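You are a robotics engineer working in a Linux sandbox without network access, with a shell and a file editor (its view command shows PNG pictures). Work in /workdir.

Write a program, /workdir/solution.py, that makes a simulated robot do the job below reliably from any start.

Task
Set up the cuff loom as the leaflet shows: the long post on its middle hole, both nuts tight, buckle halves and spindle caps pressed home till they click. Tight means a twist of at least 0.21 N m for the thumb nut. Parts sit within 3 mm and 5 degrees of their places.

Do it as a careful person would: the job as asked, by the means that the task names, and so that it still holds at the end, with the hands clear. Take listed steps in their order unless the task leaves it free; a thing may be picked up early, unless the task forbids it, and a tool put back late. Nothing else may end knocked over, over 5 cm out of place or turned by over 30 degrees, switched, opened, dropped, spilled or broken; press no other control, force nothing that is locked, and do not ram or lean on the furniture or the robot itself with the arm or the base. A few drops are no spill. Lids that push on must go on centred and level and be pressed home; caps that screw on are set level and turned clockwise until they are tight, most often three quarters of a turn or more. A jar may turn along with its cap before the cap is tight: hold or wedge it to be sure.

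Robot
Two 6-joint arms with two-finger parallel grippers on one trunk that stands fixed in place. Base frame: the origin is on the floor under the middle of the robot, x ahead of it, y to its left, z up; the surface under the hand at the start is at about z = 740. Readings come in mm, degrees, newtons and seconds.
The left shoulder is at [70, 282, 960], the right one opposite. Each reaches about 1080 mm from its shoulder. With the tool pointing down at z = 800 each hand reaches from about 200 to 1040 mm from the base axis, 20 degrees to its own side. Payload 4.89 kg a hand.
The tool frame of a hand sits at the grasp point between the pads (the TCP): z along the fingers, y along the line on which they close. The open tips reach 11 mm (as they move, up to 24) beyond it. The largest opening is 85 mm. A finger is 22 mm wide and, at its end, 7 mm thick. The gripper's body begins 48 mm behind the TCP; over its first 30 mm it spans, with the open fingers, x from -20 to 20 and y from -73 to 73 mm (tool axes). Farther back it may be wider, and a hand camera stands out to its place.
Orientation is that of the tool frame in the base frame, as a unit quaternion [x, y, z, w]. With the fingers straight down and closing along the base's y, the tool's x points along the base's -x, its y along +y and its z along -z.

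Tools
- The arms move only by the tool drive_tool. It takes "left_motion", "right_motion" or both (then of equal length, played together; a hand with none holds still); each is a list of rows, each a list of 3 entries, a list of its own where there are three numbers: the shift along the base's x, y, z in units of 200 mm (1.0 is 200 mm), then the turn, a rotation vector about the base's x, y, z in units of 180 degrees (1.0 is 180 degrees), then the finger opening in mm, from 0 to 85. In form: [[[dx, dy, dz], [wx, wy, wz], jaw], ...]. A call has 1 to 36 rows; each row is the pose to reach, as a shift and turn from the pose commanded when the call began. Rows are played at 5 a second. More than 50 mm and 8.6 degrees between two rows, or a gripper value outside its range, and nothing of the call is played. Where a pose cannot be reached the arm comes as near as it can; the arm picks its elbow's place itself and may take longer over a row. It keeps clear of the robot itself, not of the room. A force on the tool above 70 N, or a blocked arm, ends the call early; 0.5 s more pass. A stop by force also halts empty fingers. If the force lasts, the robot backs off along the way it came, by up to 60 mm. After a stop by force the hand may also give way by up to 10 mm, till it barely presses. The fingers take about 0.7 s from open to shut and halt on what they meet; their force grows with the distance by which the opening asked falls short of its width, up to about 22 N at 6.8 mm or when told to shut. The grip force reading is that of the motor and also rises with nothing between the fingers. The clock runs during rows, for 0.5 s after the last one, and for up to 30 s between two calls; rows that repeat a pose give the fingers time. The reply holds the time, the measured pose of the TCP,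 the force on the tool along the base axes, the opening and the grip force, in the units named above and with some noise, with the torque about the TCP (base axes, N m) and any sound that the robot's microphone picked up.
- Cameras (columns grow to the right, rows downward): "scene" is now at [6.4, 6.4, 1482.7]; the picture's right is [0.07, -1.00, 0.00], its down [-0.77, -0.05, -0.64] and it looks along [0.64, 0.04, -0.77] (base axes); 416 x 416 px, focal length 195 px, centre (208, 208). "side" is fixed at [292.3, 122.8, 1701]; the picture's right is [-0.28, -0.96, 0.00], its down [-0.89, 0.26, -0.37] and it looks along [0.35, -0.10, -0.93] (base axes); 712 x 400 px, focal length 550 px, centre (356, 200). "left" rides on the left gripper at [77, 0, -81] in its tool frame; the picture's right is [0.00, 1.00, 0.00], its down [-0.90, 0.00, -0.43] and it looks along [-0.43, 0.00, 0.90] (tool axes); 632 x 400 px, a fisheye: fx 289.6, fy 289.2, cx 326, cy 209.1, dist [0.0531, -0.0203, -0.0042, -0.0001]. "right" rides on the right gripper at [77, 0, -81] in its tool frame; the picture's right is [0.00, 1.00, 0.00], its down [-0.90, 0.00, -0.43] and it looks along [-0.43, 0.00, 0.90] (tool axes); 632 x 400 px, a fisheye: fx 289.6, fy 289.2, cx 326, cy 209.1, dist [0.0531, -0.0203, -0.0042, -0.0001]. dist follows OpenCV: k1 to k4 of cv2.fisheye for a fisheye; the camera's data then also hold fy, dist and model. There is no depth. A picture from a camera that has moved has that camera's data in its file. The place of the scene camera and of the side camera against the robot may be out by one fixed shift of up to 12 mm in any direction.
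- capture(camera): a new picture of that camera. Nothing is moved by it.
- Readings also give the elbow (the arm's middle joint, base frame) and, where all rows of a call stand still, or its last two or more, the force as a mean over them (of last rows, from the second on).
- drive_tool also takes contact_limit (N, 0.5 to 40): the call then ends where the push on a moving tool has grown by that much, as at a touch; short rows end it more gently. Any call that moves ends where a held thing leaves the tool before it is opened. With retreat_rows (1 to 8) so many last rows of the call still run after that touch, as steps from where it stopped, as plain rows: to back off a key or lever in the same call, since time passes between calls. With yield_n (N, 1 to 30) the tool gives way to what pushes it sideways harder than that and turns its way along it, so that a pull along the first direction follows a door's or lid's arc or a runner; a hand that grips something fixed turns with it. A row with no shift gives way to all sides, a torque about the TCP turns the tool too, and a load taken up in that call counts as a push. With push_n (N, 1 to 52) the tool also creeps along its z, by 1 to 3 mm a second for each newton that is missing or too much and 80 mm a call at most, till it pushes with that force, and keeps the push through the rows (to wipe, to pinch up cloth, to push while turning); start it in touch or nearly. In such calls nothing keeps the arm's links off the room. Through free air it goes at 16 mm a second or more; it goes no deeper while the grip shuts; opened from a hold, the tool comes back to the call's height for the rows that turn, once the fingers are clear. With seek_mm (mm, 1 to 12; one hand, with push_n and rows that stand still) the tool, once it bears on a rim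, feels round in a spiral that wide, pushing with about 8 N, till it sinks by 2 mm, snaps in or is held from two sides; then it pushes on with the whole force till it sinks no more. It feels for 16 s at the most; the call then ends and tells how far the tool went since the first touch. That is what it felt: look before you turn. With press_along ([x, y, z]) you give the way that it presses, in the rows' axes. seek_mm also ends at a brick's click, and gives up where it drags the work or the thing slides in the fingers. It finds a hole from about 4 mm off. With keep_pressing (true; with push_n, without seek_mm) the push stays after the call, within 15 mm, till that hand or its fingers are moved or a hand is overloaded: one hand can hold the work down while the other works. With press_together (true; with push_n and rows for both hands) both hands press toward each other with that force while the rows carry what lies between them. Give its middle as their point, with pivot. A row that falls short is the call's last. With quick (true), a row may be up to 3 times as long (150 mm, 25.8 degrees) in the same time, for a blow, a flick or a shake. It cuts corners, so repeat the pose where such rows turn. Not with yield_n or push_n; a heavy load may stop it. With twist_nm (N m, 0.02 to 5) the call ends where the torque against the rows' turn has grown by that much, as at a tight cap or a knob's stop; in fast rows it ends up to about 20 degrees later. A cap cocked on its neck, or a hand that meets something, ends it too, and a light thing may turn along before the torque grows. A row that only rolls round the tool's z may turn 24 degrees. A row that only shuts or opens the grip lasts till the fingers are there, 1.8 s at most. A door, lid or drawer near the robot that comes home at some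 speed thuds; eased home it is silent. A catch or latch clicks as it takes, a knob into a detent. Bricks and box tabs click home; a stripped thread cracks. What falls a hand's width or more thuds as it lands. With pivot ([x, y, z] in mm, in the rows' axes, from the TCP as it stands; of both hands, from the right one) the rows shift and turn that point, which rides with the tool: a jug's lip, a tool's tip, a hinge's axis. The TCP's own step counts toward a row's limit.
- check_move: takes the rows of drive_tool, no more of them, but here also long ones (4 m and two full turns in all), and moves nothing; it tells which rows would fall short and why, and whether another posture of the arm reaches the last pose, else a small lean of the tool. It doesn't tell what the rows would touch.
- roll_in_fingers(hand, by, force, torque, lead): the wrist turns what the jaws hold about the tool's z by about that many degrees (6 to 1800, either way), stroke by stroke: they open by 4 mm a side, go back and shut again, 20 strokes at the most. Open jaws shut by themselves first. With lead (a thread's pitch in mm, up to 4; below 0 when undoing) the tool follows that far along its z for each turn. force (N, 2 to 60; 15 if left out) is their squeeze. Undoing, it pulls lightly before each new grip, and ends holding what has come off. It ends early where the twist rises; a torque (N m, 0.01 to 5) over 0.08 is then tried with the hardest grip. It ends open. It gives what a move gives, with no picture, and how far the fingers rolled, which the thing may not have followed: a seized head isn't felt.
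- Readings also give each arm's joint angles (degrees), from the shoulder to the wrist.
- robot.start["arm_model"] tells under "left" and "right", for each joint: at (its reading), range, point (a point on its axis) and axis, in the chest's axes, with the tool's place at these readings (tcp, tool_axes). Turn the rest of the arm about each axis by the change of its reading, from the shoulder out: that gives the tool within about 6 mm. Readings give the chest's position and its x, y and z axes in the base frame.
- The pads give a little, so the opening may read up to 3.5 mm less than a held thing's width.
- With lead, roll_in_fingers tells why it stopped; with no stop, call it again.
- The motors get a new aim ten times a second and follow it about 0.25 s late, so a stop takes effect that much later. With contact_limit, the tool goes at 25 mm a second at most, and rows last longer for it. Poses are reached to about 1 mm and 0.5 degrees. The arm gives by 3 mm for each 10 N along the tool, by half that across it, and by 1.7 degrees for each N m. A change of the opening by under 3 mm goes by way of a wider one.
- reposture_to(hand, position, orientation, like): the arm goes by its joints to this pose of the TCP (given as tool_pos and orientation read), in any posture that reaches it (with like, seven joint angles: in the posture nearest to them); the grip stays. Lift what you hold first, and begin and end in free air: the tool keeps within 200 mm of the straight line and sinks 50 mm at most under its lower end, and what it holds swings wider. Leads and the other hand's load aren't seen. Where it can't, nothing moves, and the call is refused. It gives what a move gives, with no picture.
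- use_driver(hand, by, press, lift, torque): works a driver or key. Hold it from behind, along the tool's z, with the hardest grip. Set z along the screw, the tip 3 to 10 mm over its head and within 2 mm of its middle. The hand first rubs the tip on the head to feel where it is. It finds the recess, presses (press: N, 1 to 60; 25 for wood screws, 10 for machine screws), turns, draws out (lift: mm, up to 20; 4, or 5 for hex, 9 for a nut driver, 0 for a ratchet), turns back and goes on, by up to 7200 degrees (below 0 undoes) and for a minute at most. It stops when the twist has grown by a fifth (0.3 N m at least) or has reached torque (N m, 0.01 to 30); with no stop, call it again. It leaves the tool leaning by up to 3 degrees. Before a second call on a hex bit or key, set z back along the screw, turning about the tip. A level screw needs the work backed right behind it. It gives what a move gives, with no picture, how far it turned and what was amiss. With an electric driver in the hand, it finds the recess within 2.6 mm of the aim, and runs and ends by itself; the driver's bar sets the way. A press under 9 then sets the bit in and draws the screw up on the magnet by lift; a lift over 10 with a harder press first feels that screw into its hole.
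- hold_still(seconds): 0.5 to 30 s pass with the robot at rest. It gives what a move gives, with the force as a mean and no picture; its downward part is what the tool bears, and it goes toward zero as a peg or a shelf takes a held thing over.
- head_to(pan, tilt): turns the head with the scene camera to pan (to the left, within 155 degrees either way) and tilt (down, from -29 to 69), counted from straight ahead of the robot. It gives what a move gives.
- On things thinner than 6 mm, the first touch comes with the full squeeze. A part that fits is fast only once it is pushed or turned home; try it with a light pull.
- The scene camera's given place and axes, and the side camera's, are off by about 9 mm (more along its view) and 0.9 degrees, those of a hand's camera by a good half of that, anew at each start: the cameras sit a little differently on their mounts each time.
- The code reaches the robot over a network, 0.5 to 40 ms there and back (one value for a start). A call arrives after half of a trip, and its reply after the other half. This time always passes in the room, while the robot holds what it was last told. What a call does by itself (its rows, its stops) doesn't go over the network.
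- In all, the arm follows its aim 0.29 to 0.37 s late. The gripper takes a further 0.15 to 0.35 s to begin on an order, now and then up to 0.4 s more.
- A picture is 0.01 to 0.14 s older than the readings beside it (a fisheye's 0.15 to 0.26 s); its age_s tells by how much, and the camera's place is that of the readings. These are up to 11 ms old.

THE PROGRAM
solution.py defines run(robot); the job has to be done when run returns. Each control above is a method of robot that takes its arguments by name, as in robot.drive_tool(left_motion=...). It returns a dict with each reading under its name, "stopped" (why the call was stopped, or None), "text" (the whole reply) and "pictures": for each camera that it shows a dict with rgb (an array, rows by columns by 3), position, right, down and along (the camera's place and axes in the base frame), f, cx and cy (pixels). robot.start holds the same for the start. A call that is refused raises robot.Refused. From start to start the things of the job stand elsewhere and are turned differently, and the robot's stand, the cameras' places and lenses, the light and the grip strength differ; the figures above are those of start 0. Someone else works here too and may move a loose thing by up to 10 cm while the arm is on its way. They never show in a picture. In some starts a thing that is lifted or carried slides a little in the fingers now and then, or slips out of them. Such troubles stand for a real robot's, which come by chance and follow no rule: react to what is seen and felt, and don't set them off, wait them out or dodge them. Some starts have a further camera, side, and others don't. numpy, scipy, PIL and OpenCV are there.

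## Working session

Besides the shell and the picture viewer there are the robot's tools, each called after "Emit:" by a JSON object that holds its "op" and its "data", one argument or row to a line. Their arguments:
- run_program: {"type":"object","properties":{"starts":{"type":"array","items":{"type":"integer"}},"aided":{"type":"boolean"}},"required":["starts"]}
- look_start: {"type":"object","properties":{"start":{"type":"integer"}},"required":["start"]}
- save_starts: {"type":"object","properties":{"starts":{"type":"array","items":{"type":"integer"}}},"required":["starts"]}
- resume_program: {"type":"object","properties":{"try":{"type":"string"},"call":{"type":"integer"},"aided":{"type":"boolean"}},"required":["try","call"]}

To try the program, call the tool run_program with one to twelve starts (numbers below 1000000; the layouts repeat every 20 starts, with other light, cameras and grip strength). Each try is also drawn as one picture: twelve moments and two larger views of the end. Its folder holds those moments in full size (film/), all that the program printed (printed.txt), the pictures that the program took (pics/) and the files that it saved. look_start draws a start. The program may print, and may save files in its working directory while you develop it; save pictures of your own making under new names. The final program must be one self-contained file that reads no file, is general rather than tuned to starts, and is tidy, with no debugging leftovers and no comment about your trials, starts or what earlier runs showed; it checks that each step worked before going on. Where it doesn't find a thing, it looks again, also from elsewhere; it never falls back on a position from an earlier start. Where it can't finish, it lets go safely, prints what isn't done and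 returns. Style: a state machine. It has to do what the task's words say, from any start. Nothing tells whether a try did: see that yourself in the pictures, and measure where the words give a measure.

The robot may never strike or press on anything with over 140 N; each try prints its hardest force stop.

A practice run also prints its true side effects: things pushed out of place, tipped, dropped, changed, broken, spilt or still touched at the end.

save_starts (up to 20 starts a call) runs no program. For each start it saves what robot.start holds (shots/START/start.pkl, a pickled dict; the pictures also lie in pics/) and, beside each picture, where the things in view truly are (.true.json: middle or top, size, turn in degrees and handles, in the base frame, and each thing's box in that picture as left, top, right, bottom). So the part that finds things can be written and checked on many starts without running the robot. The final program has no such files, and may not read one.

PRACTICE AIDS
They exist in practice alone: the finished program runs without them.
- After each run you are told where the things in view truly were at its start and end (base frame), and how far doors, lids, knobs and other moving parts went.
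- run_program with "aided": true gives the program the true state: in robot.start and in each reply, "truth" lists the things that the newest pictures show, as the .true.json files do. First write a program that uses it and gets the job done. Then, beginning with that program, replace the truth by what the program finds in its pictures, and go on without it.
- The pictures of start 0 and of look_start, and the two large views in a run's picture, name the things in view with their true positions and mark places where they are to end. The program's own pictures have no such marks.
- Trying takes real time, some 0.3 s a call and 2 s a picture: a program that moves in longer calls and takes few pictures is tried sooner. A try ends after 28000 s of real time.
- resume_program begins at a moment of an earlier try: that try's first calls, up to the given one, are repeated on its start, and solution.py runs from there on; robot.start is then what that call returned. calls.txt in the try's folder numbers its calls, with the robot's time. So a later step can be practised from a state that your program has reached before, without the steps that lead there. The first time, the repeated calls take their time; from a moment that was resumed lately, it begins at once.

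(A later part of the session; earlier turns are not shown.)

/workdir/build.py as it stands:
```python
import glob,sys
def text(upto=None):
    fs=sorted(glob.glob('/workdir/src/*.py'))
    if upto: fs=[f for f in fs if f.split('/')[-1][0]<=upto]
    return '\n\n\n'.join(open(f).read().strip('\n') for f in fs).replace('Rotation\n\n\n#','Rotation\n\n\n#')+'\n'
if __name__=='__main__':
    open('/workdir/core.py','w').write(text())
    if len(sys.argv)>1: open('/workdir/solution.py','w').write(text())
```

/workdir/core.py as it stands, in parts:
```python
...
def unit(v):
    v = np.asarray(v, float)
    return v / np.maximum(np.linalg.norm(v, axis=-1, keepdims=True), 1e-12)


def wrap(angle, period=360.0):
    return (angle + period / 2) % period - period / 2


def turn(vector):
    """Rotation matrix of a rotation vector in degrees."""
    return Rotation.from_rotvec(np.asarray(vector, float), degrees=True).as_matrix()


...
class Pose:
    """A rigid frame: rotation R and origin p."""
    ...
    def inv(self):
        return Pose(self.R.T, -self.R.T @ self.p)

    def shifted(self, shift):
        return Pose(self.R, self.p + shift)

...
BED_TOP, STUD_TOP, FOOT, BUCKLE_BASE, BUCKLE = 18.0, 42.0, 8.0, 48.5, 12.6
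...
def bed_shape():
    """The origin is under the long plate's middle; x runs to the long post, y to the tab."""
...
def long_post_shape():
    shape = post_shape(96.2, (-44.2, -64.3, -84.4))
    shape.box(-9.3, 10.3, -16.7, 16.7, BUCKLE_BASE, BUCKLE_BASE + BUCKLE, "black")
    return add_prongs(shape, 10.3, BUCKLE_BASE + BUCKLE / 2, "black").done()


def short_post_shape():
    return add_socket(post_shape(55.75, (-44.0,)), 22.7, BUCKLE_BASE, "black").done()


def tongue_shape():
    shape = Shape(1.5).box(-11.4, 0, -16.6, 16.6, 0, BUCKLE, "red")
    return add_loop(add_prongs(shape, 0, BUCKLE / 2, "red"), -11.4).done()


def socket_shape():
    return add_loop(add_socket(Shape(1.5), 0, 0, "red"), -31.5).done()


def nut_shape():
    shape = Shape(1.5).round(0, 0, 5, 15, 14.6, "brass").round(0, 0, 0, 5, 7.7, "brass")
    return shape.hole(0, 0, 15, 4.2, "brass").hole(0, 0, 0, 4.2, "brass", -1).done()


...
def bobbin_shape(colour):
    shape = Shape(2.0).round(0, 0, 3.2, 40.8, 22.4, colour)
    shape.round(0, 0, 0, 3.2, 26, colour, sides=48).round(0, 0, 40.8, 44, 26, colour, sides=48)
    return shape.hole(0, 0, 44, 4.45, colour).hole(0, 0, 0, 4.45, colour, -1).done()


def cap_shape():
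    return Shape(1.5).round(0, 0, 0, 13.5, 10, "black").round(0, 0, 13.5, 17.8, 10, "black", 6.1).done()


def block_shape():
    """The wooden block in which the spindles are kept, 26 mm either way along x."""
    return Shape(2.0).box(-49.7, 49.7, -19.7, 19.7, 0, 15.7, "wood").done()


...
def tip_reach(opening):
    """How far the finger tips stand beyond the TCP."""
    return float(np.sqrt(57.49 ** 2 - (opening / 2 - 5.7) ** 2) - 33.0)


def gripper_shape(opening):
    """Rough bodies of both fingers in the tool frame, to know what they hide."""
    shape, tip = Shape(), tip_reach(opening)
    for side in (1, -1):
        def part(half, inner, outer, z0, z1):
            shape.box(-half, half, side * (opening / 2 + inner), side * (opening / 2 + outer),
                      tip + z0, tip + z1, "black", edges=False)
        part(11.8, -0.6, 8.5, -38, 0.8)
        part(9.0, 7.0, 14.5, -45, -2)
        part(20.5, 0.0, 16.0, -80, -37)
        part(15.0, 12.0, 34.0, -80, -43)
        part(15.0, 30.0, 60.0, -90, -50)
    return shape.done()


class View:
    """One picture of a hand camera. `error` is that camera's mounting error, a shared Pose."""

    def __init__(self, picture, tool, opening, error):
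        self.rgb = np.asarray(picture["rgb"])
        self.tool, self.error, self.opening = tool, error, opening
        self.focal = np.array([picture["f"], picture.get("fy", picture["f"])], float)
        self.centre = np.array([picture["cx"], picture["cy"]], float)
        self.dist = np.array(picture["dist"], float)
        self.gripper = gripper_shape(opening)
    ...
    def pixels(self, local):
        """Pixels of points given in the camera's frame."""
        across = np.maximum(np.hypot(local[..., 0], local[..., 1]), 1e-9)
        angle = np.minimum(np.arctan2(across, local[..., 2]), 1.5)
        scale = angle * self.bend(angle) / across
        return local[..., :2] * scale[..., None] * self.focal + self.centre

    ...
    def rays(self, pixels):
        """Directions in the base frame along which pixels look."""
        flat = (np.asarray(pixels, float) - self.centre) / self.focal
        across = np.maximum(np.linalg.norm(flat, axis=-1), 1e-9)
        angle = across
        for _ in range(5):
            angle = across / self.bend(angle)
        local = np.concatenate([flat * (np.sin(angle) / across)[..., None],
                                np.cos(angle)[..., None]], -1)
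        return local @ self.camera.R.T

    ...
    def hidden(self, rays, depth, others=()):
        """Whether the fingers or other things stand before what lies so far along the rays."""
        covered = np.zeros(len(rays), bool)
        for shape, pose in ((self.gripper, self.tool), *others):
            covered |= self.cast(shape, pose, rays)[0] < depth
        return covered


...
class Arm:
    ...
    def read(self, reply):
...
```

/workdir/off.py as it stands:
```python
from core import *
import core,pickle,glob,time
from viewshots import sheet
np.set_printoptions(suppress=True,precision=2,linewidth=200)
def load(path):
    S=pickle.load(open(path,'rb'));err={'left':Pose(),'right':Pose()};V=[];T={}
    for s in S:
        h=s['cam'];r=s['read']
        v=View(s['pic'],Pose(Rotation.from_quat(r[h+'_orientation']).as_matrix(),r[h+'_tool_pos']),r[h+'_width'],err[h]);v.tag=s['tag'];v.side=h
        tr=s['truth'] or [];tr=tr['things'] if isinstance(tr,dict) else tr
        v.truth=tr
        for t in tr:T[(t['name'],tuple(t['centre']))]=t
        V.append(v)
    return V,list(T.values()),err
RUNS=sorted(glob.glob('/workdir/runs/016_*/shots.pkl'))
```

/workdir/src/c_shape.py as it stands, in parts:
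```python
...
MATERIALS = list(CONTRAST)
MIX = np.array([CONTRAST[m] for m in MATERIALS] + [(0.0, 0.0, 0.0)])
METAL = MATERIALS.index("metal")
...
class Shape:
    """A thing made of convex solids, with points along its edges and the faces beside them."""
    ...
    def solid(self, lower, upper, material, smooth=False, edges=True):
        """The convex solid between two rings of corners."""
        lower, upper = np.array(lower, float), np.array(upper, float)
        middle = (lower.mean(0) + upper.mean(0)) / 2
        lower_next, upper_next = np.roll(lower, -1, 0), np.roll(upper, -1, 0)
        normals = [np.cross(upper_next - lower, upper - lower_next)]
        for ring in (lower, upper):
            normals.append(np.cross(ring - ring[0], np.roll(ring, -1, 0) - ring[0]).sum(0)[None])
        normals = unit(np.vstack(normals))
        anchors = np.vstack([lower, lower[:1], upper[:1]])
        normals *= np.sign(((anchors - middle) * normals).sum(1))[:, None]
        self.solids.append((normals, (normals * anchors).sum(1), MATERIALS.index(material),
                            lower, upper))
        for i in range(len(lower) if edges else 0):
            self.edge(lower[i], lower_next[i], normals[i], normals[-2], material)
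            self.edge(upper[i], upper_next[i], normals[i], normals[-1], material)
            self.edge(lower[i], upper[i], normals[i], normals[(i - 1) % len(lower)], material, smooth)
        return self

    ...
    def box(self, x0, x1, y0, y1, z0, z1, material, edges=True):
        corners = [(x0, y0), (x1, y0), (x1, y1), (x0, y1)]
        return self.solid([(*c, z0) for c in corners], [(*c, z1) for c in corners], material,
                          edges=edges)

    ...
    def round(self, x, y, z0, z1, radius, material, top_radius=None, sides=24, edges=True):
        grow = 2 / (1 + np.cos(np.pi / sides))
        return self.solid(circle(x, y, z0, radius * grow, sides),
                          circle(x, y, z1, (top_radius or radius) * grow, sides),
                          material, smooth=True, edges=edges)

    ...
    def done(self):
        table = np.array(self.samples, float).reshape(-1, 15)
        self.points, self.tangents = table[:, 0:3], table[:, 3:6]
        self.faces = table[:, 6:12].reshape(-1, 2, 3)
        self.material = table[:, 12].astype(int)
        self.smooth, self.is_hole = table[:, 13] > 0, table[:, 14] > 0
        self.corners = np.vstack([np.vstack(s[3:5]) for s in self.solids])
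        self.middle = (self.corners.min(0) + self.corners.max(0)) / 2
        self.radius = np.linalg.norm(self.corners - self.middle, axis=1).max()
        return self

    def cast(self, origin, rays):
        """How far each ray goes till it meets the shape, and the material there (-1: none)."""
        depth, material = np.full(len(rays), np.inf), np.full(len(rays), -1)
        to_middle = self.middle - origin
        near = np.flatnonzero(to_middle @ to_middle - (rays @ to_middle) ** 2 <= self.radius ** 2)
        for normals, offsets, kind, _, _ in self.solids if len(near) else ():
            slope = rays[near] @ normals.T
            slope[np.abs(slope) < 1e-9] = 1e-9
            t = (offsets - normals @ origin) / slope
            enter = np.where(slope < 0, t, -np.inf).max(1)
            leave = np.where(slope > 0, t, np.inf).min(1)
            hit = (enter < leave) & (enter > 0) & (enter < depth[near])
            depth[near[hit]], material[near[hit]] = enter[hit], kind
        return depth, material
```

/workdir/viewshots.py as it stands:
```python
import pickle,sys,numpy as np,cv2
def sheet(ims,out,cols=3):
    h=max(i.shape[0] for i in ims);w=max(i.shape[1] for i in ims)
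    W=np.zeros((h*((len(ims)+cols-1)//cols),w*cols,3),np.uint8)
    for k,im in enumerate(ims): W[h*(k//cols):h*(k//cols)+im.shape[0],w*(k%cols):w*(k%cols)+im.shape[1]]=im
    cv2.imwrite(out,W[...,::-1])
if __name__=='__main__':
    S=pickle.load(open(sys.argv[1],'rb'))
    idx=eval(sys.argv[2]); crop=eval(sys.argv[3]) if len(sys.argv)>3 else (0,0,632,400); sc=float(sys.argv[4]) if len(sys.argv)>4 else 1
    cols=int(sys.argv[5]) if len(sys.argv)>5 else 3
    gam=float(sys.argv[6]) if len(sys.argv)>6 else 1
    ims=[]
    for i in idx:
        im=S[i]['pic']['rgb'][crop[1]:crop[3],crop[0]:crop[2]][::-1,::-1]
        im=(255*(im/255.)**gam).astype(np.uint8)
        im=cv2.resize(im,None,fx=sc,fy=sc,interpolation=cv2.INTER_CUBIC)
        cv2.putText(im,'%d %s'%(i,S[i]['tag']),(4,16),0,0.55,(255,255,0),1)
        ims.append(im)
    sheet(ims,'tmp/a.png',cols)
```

View /workdir/tmp/a.png

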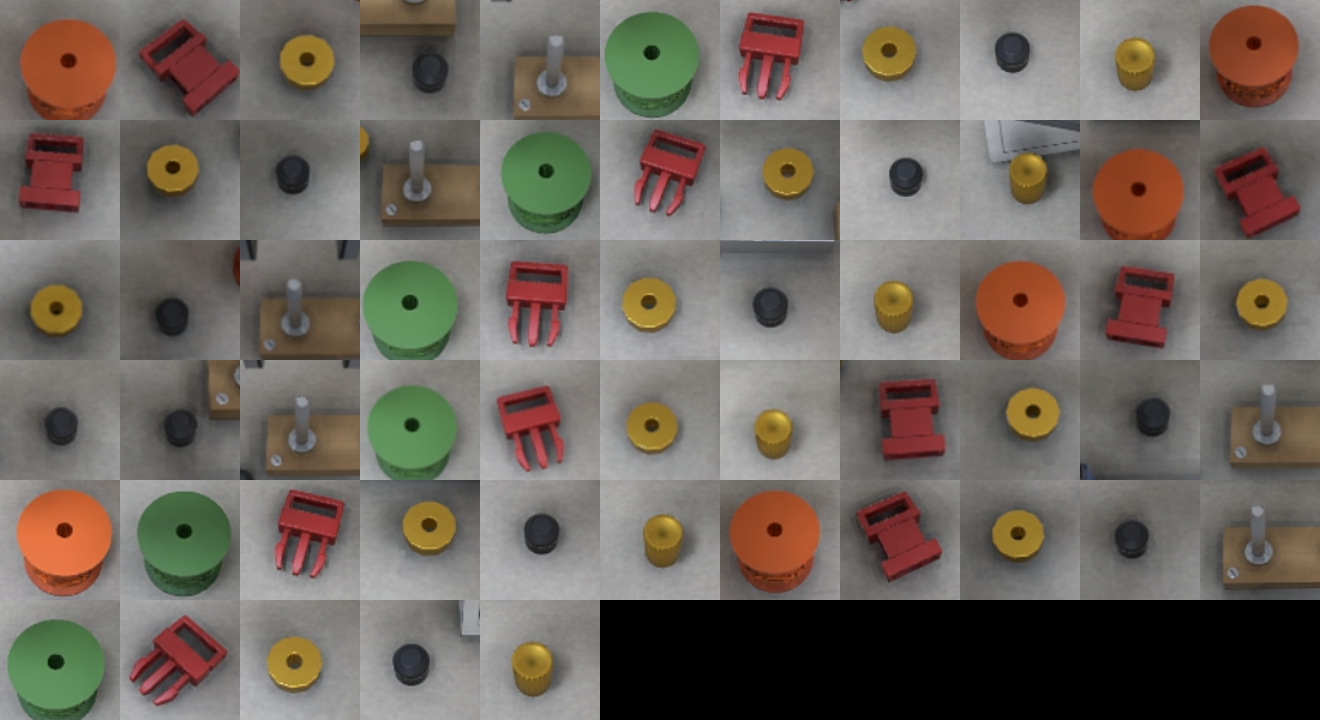

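```bash
cd /workdir && cat > src/d_view.py <<'EOF'
# ----------------------------------------------------------------------------- pictures

MOUNT = Pose(turn([0, -25.42, 0]) @ turn([0, 0, 90]), (77.0, 0.0, -81.0))

# Lowest hue, highest hue and least saturation of each coloured material.
TINTS = {"red": (-25, 7, 0.33), "orange": (7, 27, 0.42), "wood": (22, 43, 0.25),
         "brass": (36, 66, 0.42), "green": (85, 140, 0.18), "blue": (200, 240, 0.40)}


def tip_reach(opening):
    """How far the finger tips stand beyond the TCP."""
    return float(np.sqrt(57.49 ** 2 - (opening / 2 - 5.7) ** 2) - 33.0)


def gripper_shape(opening):
    """Rough bodies of both fingers in the tool frame, to know what they hide."""
    shape, tip = Shape(), tip_reach(opening)
    for side in (1, -1):
        for half, inner, outer, back, front in ((11.8, -0.6, 8.5, -38, 0), (9, 7, 14.5, -45, -2),
                                                (20.5, -2, 16, -80, -35), (15, 12, 36, -80, -41),
                                                (15, 30, 50, -90, -55)):
            shape.box(-half, half, side * (opening / 2 + inner), side * (opening / 2 + outer),
                      tip + back, tip + front, "black", edges=False)
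    return shape.box(-21, 21, -40, 40, -80, -38, "black", edges=False).done()


class View:
    """One picture of a hand camera. `error` is that camera's mounting error, a shared Pose."""

    def __init__(self, picture, tool, opening, error):
        self.rgb = np.asarray(picture["rgb"])
        self.tool, self.error = tool, error
        self.focal = np.array([picture["f"], picture.get("fy", picture["f"])], float)
        self.centre = np.array([picture["cx"], picture["cy"]], float)
        self.dist = np.array(picture["dist"], float)
        self.gripper = gripper_shape(opening)
        self.colour = self.balanced()
        self.masks = {}

    def balanced(self):
        """The picture scaled so that the grey of the table has no tint and a value of 160."""
        image = self.rgb.astype(np.float32)
        pixels = image[::4, ::4].reshape(-1, 3)
        light = pixels.mean(1)
        grey = pixels[(light > 70) & (light < 235) & (np.ptp(pixels, axis=1) < 0.25 * light)]
        if len(grey) < 100:
            return image
        tint = np.median(grey / grey.mean(1, keepdims=True), axis=0)
        return image * (160.0 / np.median(grey.mean(1)) / tint).astype(np.float32)

    @property
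    def camera(self):
        return self.tool @ MOUNT @ self.error

    def bend(self, angle):
        square, k = angle * angle, self.dist
        return 1 + square * (k[0] + square * (k[1] + square * (k[2] + square * k[3])))

    def pixels(self, local):
        """Pixels of points given in the camera's frame."""
        across = np.maximum(np.hypot(local[..., 0], local[..., 1]), 1e-9)
        angle = np.minimum(np.arctan2(across, local[..., 2]), 1.5)
        scale = angle * self.bend(angle) / across
        return local[..., :2] * scale[..., None] * self.focal + self.centre

    def project(self, points):
        return self.pixels(self.camera.inv()(points))

    def rays(self, pixels):
        """Directions in the base frame along which pixels look."""
        flat = (np.asarray(pixels, float) - self.centre) / self.focal
        across = np.maximum(np.linalg.norm(flat, axis=-1), 1e-9)
        angle = across
        for _ in range(5):
            angle = across / self.bend(angle)
        local = np.concatenate([flat * (np.sin(angle) / across)[..., None],
                                np.cos(angle)[..., None]], -1)
        return local @ self.camera.R.T

    def on_level(self, pixels, z):
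        rays, origin = self.rays(pixels), self.camera.p
        return origin + rays * ((z - origin[2]) / np.minimum(rays[..., 2], -1e-3))[..., None]

    def inside(self, pixels, margin=3):
        rows, columns = self.rgb.shape[:2]
        return ((pixels[..., 0] > margin) & (pixels[..., 0] < columns - 1 - margin)
                & (pixels[..., 1] > margin) & (pixels[..., 1] < rows - 1 - margin)
                & (np.linalg.norm((pixels - self.centre) / self.focal, axis=-1) < 1.04))

    def sample(self, image, pixels, interpolation=cv2.INTER_LINEAR):
        pixels = pixels.astype(np.float32)
        return cv2.remap(image, pixels[..., 0], pixels[..., 1], interpolation)

    def cast(self, shape, pose, rays):
        return shape.cast(pose.inv()(self.camera.p), rays @ pose.R)

    def hidden(self, rays, depth, others=()):
        """Whether the fingers or other things stand before what lies so far along the rays."""
        covered = np.zeros(len(rays), bool)
        for shape, pose in ((self.gripper, self.tool), *others):
            covered |= self.cast(shape, pose, rays)[0] < depth
        return covered

    def mask(self, name):
        """The pixels of a material, of the bare "table", or all that are "clear" of the hand."""
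        if name not in self.masks:
            self.masks[name] = self.clear() if name == "clear" else self.coloured(name)
        return self.masks[name]

    def clear(self):
        rows, columns = self.rgb.shape[:2]
        grid = np.stack(np.meshgrid(np.arange(1.5, columns, 4), np.arange(1.5, rows, 4)), -1)
        covered = self.hidden(self.rays(grid).reshape(-1, 3), np.inf).reshape(grid.shape[:2])
        clear = (self.inside(grid) & ~covered).astype(np.float32)
        return cv2.resize(clear, (columns, rows)) > 0.8

    def coloured(self, name):
        hue, saturation, value = cv2.split(cv2.cvtColor(self.colour, cv2.COLOR_RGB2HSV))
        if name in TINTS:
            low, high, least = TINTS[name]
            found = ((hue - low) % 360 < high - low) & (saturation > least) & (value > 35)
        else:
            small = np.where(self.mask("clear"), np.minimum(value, 255), 160)[::4, ::4]
            around = cv2.resize(cv2.medianBlur(small.astype(np.uint8), 41), value.shape[::-1])
            if name == "black":
                found = (value < np.minimum(0.66 * around, 105)) & (saturation < 0.4)
            else:
                rough = cv2.morphologyEx(cv2.blur(value, (2, 2)), cv2.MORPH_GRADIENT, np.ones((3, 3)))
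                found = (saturation < 0.12) & (rough < 16) & (value > 85) & (value < 205)
        return found & self.mask("clear")

    def drawn(self, shape, pose, material, corner, size):
        """Where a shape shows a material, within a window of the picture."""
        eye = pose.inv()(self.camera.p)
        corners = np.round((self.project(pose(shape.corners)) - corner) * 8).astype(np.int32)
        image = np.zeros(size[::-1], np.uint8)
        for i in np.argsort(-np.linalg.norm(shape.middles - eye, axis=1)):
            outline = cv2.convexHull(corners[shape.starts[i]:shape.starts[i + 1]])
            cv2.fillConvexPoly(image, outline, 1 if shape.solids[i][2] == material else 2, shift=3)
        return image

    def overlap(self, shape, pose, material, others=()):
        """How well a shape at a pose covers a material's patch.

        Gives the pixels in both, the pixels in either, and the pixel shift that would centre it.
        """
        scale = self.focal[0] / np.linalg.norm(pose(shape.middle) - self.camera.p)
        outline, margin = self.project(pose(shape.corners)), int(2 + 8 * scale)
        low = np.maximum(outline.min(0).astype(int) - margin, 0)
        high = np.minimum(outline.max(0).astype(int) + margin, self.rgb.shape[1::-1])
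        if (high - low < 3).any():
            return 0, 0, np.zeros(2)
        window = np.s_[low[1]:high[1], low[0]:high[0]]
        image = self.drawn(shape, pose, MATERIALS.index(material), low, high - low)
        clear = self.mask("clear")[window] & (image != 2)
        for other in others:
            clear &= self.drawn(*other, -1, low, high - low) == 0
        model = (image == 1) & clear
        near = cv2.dilate(model.astype(np.uint8), np.ones((2 * margin + 1,) * 2)) > 0
        patch = self.mask(material)[window] & clear & near
        if model.sum() < 0.3 * (image == 1).sum() or not model.any():
            return 0, 0, np.zeros(2)
        shift = np.argwhere(patch).mean(0) - np.argwhere(model).mean(0) if patch.any() else np.zeros(2)
        return int((model & patch).sum()), int((model | patch).sum()), shift[::-1]
EOF
cat > src/d_view2.py <<'EOF'
# ----------------------------------------------------------------------------- edge fitting

class Edges:
    """The edges of a shape that a view should show, and where the picture has them."""

    def __init__(self, view, shape, pose, reach, others=()):
        self.view = view
        pixels = view.project(pose(shape.points))
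        eye = pose.inv()(view.camera.p)
        distance = np.linalg.norm(shape.points - eye, axis=1)
        rays = (shape.points - eye) / distance[:, None]
        facing = np.einsum("nfk,nk->nf", shape.faces, rays) < 0
        outline = facing[:, 0] != facing[:, 1]
        crease = facing.all(1) & ~shape.smooth & (shape.material == METAL)
        keep = np.where(shape.is_hole, facing[:, 0], outline | crease) & view.inside(pixels)
        index = np.flatnonzero(keep)
        index = index[shape.cast(eye, rays[index])[0] > distance[index] - 0.25]

        along = view.project(pose(shape.points[index] + 0.1 * shape.tangents[index])) - pixels[index]
        normal = unit(along)[:, ::-1] * (1, -1)
        outward = view.project(pose(shape.points[index] + 0.1 * shape.faces[index].sum(1)))
        normal *= np.where(((outward - pixels[index]) * normal).sum(1) < 0, -1, 1)[:, None]
        sides = [view.rays(pixels[index] + step * normal) for step in (-1.5, 2.0)]
        inner, outer = (view.cast(shape, pose, side)[1] for side in sides)
        own, is_hole = shape.material[index], shape.is_hole[index]
        plain = is_hole | ((own == METAL) & ((outer == METAL) | (outer < 0)))
        keep = (plain | ((inner == own) & (outer != own))) & (np.linalg.norm(along, axis=1) > 0.03)
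        for side, beyond in zip(sides, (0, 30)):
            keep &= ~view.hidden(side, distance[index] + beyond, others)

        self.points, self.normal = shape.points[index[keep]], normal[keep]
        self.search(pixels[index[keep]], (MIX[own] - MIX[outer])[keep], plain[keep], reach)

    def search(self, pixels, mix, plain, reach):
        """Looks across each edge for the steepest change of the right kind."""
        self.found, self.weight = pixels, np.zeros(len(pixels))
        if not len(pixels):
            return
        steps = np.arange(-np.ceil(reach) - 1.5, np.ceil(reach) + 1.6, 0.5)
        line = pixels[:, None] + steps[None, :, None] * self.normal[:, None]
        beside = 0.8 * self.normal[:, None, ::-1] * (1, -1)
        profile = sum(self.view.sample(self.view.colour, line + k * beside, cv2.INTER_CUBIC)
                      for k in (-1, 0, 1)) / 3
        change = (profile[:, :-4] + profile[:, 1:-3] - profile[:, 3:-1] - profile[:, 4:]) / 2
        steep = np.where(plain[:, None], np.linalg.norm(change, axis=2) / 1.7,
                         np.einsum("nsc,nc->ns", change, mix))
        steps = steps[2:-2]
        peak = (steep[:, 1:-1] >= steep[:, :-2]) & (steep[:, 1:-1] > steep[:, 2:])
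        merit = peak * np.maximum(steep[:, 1:-1], 0) * np.exp(-(steps[1:-1] / reach) ** 2)
        best, rows = merit.argmax(1) + 1, np.arange(len(pixels))
        before, top, after = (steep[rows, best + k] for k in (-1, 0, 1))
        offset = steps[best] + 0.25 * (before - after) / np.minimum(before - 2 * top + after, -1e-6)
        good = (merit.max(1) > 0) & (top > 4)
        self.found = pixels + np.where(good, offset, 0)[:, None] * self.normal
        self.weight = np.where(good, np.minimum(top / 20, 1), 0)

    def misses(self, pose, error):
        """Pixels by which the edges of the shape at this pose miss those found."""
        to_camera = (self.view.tool @ MOUNT @ self.view.error @ error).inv()
        return ((self.view.pixels((to_camera @ pose)(self.points)) - self.found) * self.normal).sum(1)


def nudge(twist):
    return Pose(turn(twist[3:]), twist[:3])


def fit(views, shape, pose, spread, reaches=(6, 3, 2), frame=None, others=(), camera_spread=None):
    """Moves a shape till its edges lie on the pictures'. Gives the pose and the share that do.

    `spread` tells how far it may be off along and about the axes of `frame` (level ones at the
    shape's origin unless given). With `camera_spread` the camera's mounting error is found too.
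    """
    frame = frame or Pose(p=pose.p)
    local = frame.inv() @ pose
    spread = np.r_[spread, np.zeros(6) if camera_spread is None else camera_spread]
    free, values, share = np.flatnonzero(spread), np.zeros(12), 0.0
    for reach in reaches:
        edges = [Edges(view, shape, pose, reach, others) for view in views]
        weight = np.concatenate([e.weight for e in edges])
        if (weight > 0).sum() < 8:
            return pose, 0.0

        def misses(step):
            moved, error = frame @ nudge(values[:6] + step[:6]) @ local, nudge(step[6:])
            return np.concatenate([e.misses(moved, error) for e in edges])

        miss, step = misses(np.zeros(12)), np.zeros(12)
        slopes = np.array([(misses(0.01 * np.eye(12)[i]) - miss) * 100 for i in free]).T
        prior = 2.0 / spread[free] ** 2
        for soft in np.array([1, 0.7, 0.5, 0.35, 0.25, 0.25]) * reach:
            weighted = slopes.T * weight / (1 + ((miss + slopes @ step[free]) / soft) ** 2)
            step[free] = -np.linalg.solve(weighted @ slopes + np.diag(prior),
                                          weighted @ miss + prior * values[free])
        share = np.mean((np.abs(miss + slopes @ step[free]) < 1.0) & (weight > 0))
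        values += step
        pose = frame @ nudge(values[:6]) @ local
        if camera_spread is not None:
            error = views[0].error @ nudge(step[6:])
            views[0].error.R, views[0].error.p = error.R, error.p
    return pose, float(share)
EOF
cat > src/d_view3.py <<'EOF'
# ----------------------------------------------------------------------------- finding things

TABLE = 740.0
ON_TABLE = (10, 10, 0, 0, 0, 10)
AREA = np.array([[200.0, -620.0], [1060.0, 620.0]])


def level_grid(step, z):
    x, y = np.meshgrid(*(np.arange(*AREA[:, k], step) for k in (0, 1)))
    return np.stack([x, y, np.full_like(x, z)], -1)


def likeness(views, shape, pose, material, others=()):
    """The share of overlap between a shape and its colour's patches, over all views."""
    both, either = np.array([v.overlap(shape, pose, material, others)[:2] for v in views]).T
    if not either.any():
        return 0.0
    return float(np.average(both / np.maximum(either, 1), weights=np.sqrt(either)))


def patches(view, material, size):
    """Where things of this colour and about this size (mm) may lie."""
    mask = cv2.morphologyEx(view.mask(material).astype(np.uint8), cv2.MORPH_CLOSE, np.ones((3, 3)))
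    _, _, stats, middles = cv2.connectedComponentsWithStats(mask)
    spots = view.on_level(middles[1:], TABLE + 10)
    width = np.sqrt(stats[1:, 4]) * np.linalg.norm(spots - view.camera.p, axis=1) / view.focal[0]
    keep = ((stats[1:, 4] > 25) & (width > 0.35 * size) & (width < 1.7 * size)
            & (spots[:, :2] > AREA[0]).all(1) & (spots[:, :2] < AREA[1]).all(1))
    return list(spots[keep])


def centred(view, shape, pose, material, rounds=2):
    """Shifts a shape along the table onto its colour's patch."""
    for _ in range(rounds):
        middle = pose(shape.middle)
        shift = view.overlap(shape, pose, material)[2]
        pose = pose.shifted(view.on_level(view.project(middle) + shift, middle[2]) - middle)
    return pose


def guesses(view, part, spot, rests):
    """The likeliest ways in which a part may lie at a spot, best first, as (likeness, pose)."""
    found = []
    for rest in rests:
        upright = abs(rest.R[2, 2]) > 0.99
        for yaw in (0,) if part.round and upright else range(0, 360, 15):
            pose = Pose.flat(0, 0, TABLE, yaw) @ rest
            middle = pose(part.shape.middle)
            pose = pose.shifted(view.on_level(view.project(spot), middle[2]) - middle)
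            pose = centred(view, part.shape, pose, part.material)
            found.append((likeness([view], part.shape, pose, part.material), pose))
    return sorted(found, key=lambda guess: -guess[0])


def settle(views, part, pose, reaches=(4, 2, 2)):
    """Fits a part that lies about at a pose. Gives its merit (0 to 1) and its pose."""
    spread = ON_TABLE[:5] + (0,) if part.round and abs(pose.R[2, 2]) > 0.99 else ON_TABLE
    pose, share = fit(views, part.shape, pose, spread, reaches, Pose(p=pose(part.shape.middle)))
    return 0.7 * likeness(views, part.shape, pose, part.material) + 0.3 * share, pose


def find(views, part, rests, wanted=lambda spot: True):
    """All places where the views show the part, best first, as (merit, pose)."""
    spots = [(np.linalg.norm(spot - view.camera.p), spot, view) for view in views
             for spot in patches(view, part.material, part.size) if wanted(spot)]
    found = []
    for _, spot, view in sorted(spots, key=lambda entry: entry[0]):
        if any(merit > 0.7 and np.linalg.norm(pose(part.shape.middle) - spot) < part.size
               for merit, pose in found):
            continue
        poses = [pose for alike, pose in guesses(view, part, spot, rests)[:3] if alike > 0.45]
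        found += [settle([view], part, pose) for pose in poses]
    checked = [(0.5 * merit + 0.5 * max(likeness([v], part.shape, centred(v, part.shape, pose, part.material, 1), part.material) for v in views), pose)
               for merit, pose in found]
    best = []
    for merit, pose in sorted(found, key=lambda entry: -entry[0]):
        if all(np.linalg.norm(pose(part.shape.middle) - p(part.shape.middle)) > 0.7 * part.size
               for _, p in best):
            best.append((merit, pose))
    return best


def find_bed(views, shape, step=3.0):
    """Slides the bed's outline over the edges that the views show at the height of its top."""
    grid = level_grid(step / 2, TABLE + BED_TOP)
    total, count = np.zeros(grid.shape[:2], np.complex64), np.zeros(grid.shape[:2], np.float32)
    for view in views:
        pixels = view.project(grid)
        grey = cv2.GaussianBlur(view.sample(view.colour.mean(2), pixels), (0, 0), 0.8)
        slope = (cv2.Sobel(grey, -1, 1, 0) + 1j * cv2.Sobel(grey, -1, 0, 1)) / 8
        seen = cv2.erode(view.sample(view.mask("clear").astype(np.float32), pixels), np.ones((5, 5)))
        seen *= (350 / np.linalg.norm(grid - view.camera.p, axis=2)) ** 3
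        total += seen * slope ** 2 / (np.abs(slope) ** 2 + 20)
        count += seen
    total /= count + 0.2
    edges = cv2.GaussianBlur(np.dstack([total.real, total.imag]), (0, 0), 2.0)[::2, ::2]
    top = (shape.points[:, 2] > BED_TOP - 1) & (np.abs(shape.tangents[:, 2]) < 0.1)
    top &= np.abs(shape.faces[:, :, 2]).max(1) * ~shape.is_hole * (shape.points[:, 2] < 25) > 0.9
    half, best = int(230 / step), []
    edges = cv2.copyMakeBorder(edges, half, half, half, half, cv2.BORDER_CONSTANT)
    for yaw in range(0, 360, 2):
        frame = Pose.flat(0, 0, 0, yaw)
        cells = np.round(frame(shape.points[top])[:, :2] / step).astype(int) + half
        along = frame(shape.tangents[top])
        across = -(along[:, 0] + 1j * along[:, 1]) ** 2
        outline = np.zeros((2 * half + 1, 2 * half + 1, 2), np.float32)
        outline[cells[:, 1], cells[:, 0]] = np.c_[across.real, across.imag]
        _, score, _, (column, row) = cv2.minMaxLoc(cv2.matchTemplate(edges, outline, cv2.TM_CCORR))
        best.append((score / (outline != 0).any(2).sum(),
                     Pose.flat(*(AREA[0] + step * np.array([column, row])), TABLE, yaw)))
    return sorted(best, key=lambda entry: -entry[0])
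EOF
python3 - <<'EOF'
s=open('/workdir/src/c_shape.py').read()
s=s.replace('''        self.corners = np.vstack([np.vstack(s[3:5]) for s in self.solids])
''','''        self.corners = np.vstack([s[3] for s in self.solids])
        self.starts = np.cumsum([0] + [len(s[3]) for s in self.solids])
        self.middles = np.array([s[3].mean(0) for s in self.solids])
''').replace('''MATERIALS.index(material),
                            lower, upper))''','''MATERIALS.index(material),
                            np.vstack([lower, upper])))''').replace('for normals, offsets, kind, _, _ in','for normals, offsets, kind, _ in')
open('/workdir/src/c_shape.py','w').write(s)
EOF
python3 build.py; cat > t1.py <<'EOF'
from off import *
from types import SimpleNamespace as N
P={'short post':N(shape=short_post_shape(),material='blue',size=50,round=False),'long post':N(shape=long_post_shape(),material='blue',size=62,round=False),
'thumb nut':N(shape=nut_shape(),material='brass',size=27,round=True),'red buckle tongue':N(shape=tongue_shape(),material='red',size=33,round=False),'red buckle socket':N(shape=socket_shape(),material='red',size=36,round=False),
'orange bobbin':N(shape=bobbin_shape('orange'),material='orange',size=54,round=True),'green bobbin':N(shape=bobbin_shape('green'),material='green',size=54,round=True),'spindle cap':N(shape=cap_shape(),material='black',size=20,round=True),'block':N(shape=block_shape(),material='wood',size=62,round=False)}
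B=bed_shape()
if __name__=='__main__':
  for p in RUNS:
    V,T,err=load(p);S=V[:6];print(p)
    t0=time.time();b=find_bed(S,B);t=[t for t in T if 'bed' in t['name']][0]
    alt=[x for x in b if abs(wrap(x[1].yaw-b[0][1].yaw))>20][0]
    print(' bed %.2f alt %.2f'%(b[0][0],alt[0]),b[0][1]([0,31,0])[:2]-t['centre'][:2],wrap(b[0][1].yaw-t['yaw']),'%.1fs'%(time.time()-t0))
    for n,part in P.items():
        t0=time.time();f=find(S,part,[Pose()]);tt=[t for t in T if t['name']==n] or [dict(centre=np.mean([t['centre'] for t in T if t['name']=='bobbin spindle'],0))]
        print(' %-18s %.1fs'%(n,time.time()-t0),' '.join('%.2f(%d)'%(m,min(np.linalg.norm(q(part.shape.middle)[:2]-t['centre'][:2]) for t in tt)) for m,q in f[:6]))
EOF
python3 t1.py
```

```text
/workdir/runs/016_start21/shots.pkl
 bed 0.41 alt 0.36 [-5.68  5.45] 0.0 5.8s
 short post         0.4s 0.76(6) 0.74(295)
 long post          1.1s 0.79(26) 0.64(329)
 thumb nut          0.2s 0.93(8) 0.84(7) 0.63(265)
 red buckle tongue  0.5s 0.88(7) 0.64(586)
 red buckle socket  0.7s 0.85(9) 0.77(574)
 orange bobbin      0.1s 0.96(7)
 green bobbin       0.1s 0.95(5)
 spindle cap        0.8s 0.92(5) 0.90(7) 0.71(279) 0.71(326) 0.68(227) 0.66(345)
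 block              1.2s 0.89(722) 0.83(595) 0.77(6) 0.60(463) 0.39(522)
/workdir/runs/016_start22/shots.pkl
 bed 0.37 alt 0.34 [6.83 4.76] 1.0 6.0s
 short post         1.3s 0.81(9) 0.71(325)
 long post          1.8s 0.78(4) 0.72(342)
 thumb nut          0.4s 0.74(6) 0.74(3) 0.64(586) 0.63(561) 0.48(460) 0.43(418)
 red buckle tongue  1.4s 0.89(10) 0.72(527)
 red buckle socket  0.6s 0.91(5) 0.71(525)
 orange bobbin      0.1s 0.93(7)
 green bobbin       0.1s 0.90(9) 0.55(1074)
 spindle cap        0.9s 0.96(6) 0.89(10) 0.61(276) 0.56(325) 0.56(120) 0.55(258)
 block              1.6s 0.71(9) 0.52(430) 0.41(53)
/workdir/runs/016_start23/shots.pkl
 bed 0.34 alt 0.32 [-2.  5.] 0.0 5.9s
 short post         0.8s 0.82(4) 0.73(275)
 long post          1.7s 0.84(6) 0.77(272)
 thumb nut          0.2s 0.89(6) 0.89(5) 0.64(214)
 red buckle tongue  1.3s 0.92(6) 0.65(581)
 red buckle socket  0.8s 0.86(10) 0.78(573)
 orange bobbin      0.1s 0.92(8)
 green bobbin       0.1s 0.94(6)
 spindle cap        0.9s 0.92(7) 0.87(4) 0.81(467) 0.75(15) 0.69(281) 0.59(469)
 block              1.3s 0.77(600) 0.71(12) 0.37(564)
/workdir/runs/016_start26/shots.pkl
 bed 0.41 alt 0.40 [-1. -2.] 0.0 6.4s
 short post         1.1s 0.75(11) 0.70(340)
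 long post          1.5s 0.78(4) 0.58(361)
 thumb nut          0.3s 0.81(4) 0.78(7) 0.59(160)
 red buckle tongue  1.4s 0.86(3) 0.70(603)
 red buckle socket  0.6s 0.86(2) 0.72(599)
 orange bobbin      0.1s 0.87(5)
 green bobbin       0.1s 0.82(10)
 spindle cap        1.3s 0.88(7) 0.79(8) 0.74(280) 0.70(315) 0.70(568) 0.65(314)
 block              1.8s 0.77(598) 0.75(457) 0.71(7) 0.56(523) 0.48(678)
/workdir/runs/016_start29/shots.pkl
 bed 0.35 alt 0.34 [ 3. -4.] 0.0 5.9s
 short post         0.9s 0.77(5) 0.71(293)
 long post          1.4s 0.86(9) 0.75(340) 0.61(291)
 thumb nut          0.2s 0.86(4) 0.84(8) 0.63(423) 0.56(440)
 red buckle tongue  1.2s 0.94(2) 0.72(579)
 red buckle socket  0.4s 0.91(8) 0.71(585)
 orange bobbin      0.1s 0.96(5)
 green bobbin       0.1s 0.97(1)
 spindle cap        0.6s 0.95(4) 0.88(10) 0.73(218) 0.60(410) 0.58(178) 0.54(162)
 block              0.9s 0.74(9) 0.72(597) 0.39(512)
/workdir/runs/016_start37/shots.pkl
 bed 0.43 alt 0.41 [1. 1.] 1.0 6.3s
 short post         1.4s 0.80(408) 0.80(4)
 long post          1.2s 0.79(4) 0.71(435)
 thumb nut          0.1s 0.85(4) 0.81(3) 0.67(353) 0.44(488)
 red buckle tongue  1.2s 0.90(5) 0.66(591)
 red buckle socket  0.7s 0.93(4) 0.72(604)
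 orange bobbin      0.1s 0.93(4) 0.63(827)
 green bobbin       0.1s 0.97(5)
 spindle cap        0.6s 0.96(8) 0.94(3) 0.78(11) 0.62(192) 0.54(246) 0.52(206)
 block              1.0s 0.82(5) 0.72(604)
```

```bash
cd /workdir && cat > t2.py <<'EOF'
from off import *
import sys
COL={'red':(255,0,0),'orange':(255,140,0),'wood':(150,100,50),'brass':(255,255,0),'green':(0,200,0),'blue':(0,60,255),'black':(255,0,255),'table':(200,200,200)}
def paint(v):
    im=np.where(v.mask('clear')[...,None],90,0).repeat(3,2).astype(np.uint8)
    for k in ('table','wood','black','red','orange','brass','green','blue'): im[v.mask(k)]=COL[k]
    return im
if __name__=='__main__':
  ims=[]
  for r,i in eval(sys.argv[1]):
    V,T,err=load(RUNS[r]);v=V[i];ims+=[np.clip(v.colour,0,255).astype(np.uint8)[::-1,::-1],paint(v)[::-1,::-1]]
  sheet(ims,'tmp/a.png',2)
EOF
python3 t2.py "[(1,3),(3,5),(5,6)]"
```

```text
(no output)
```

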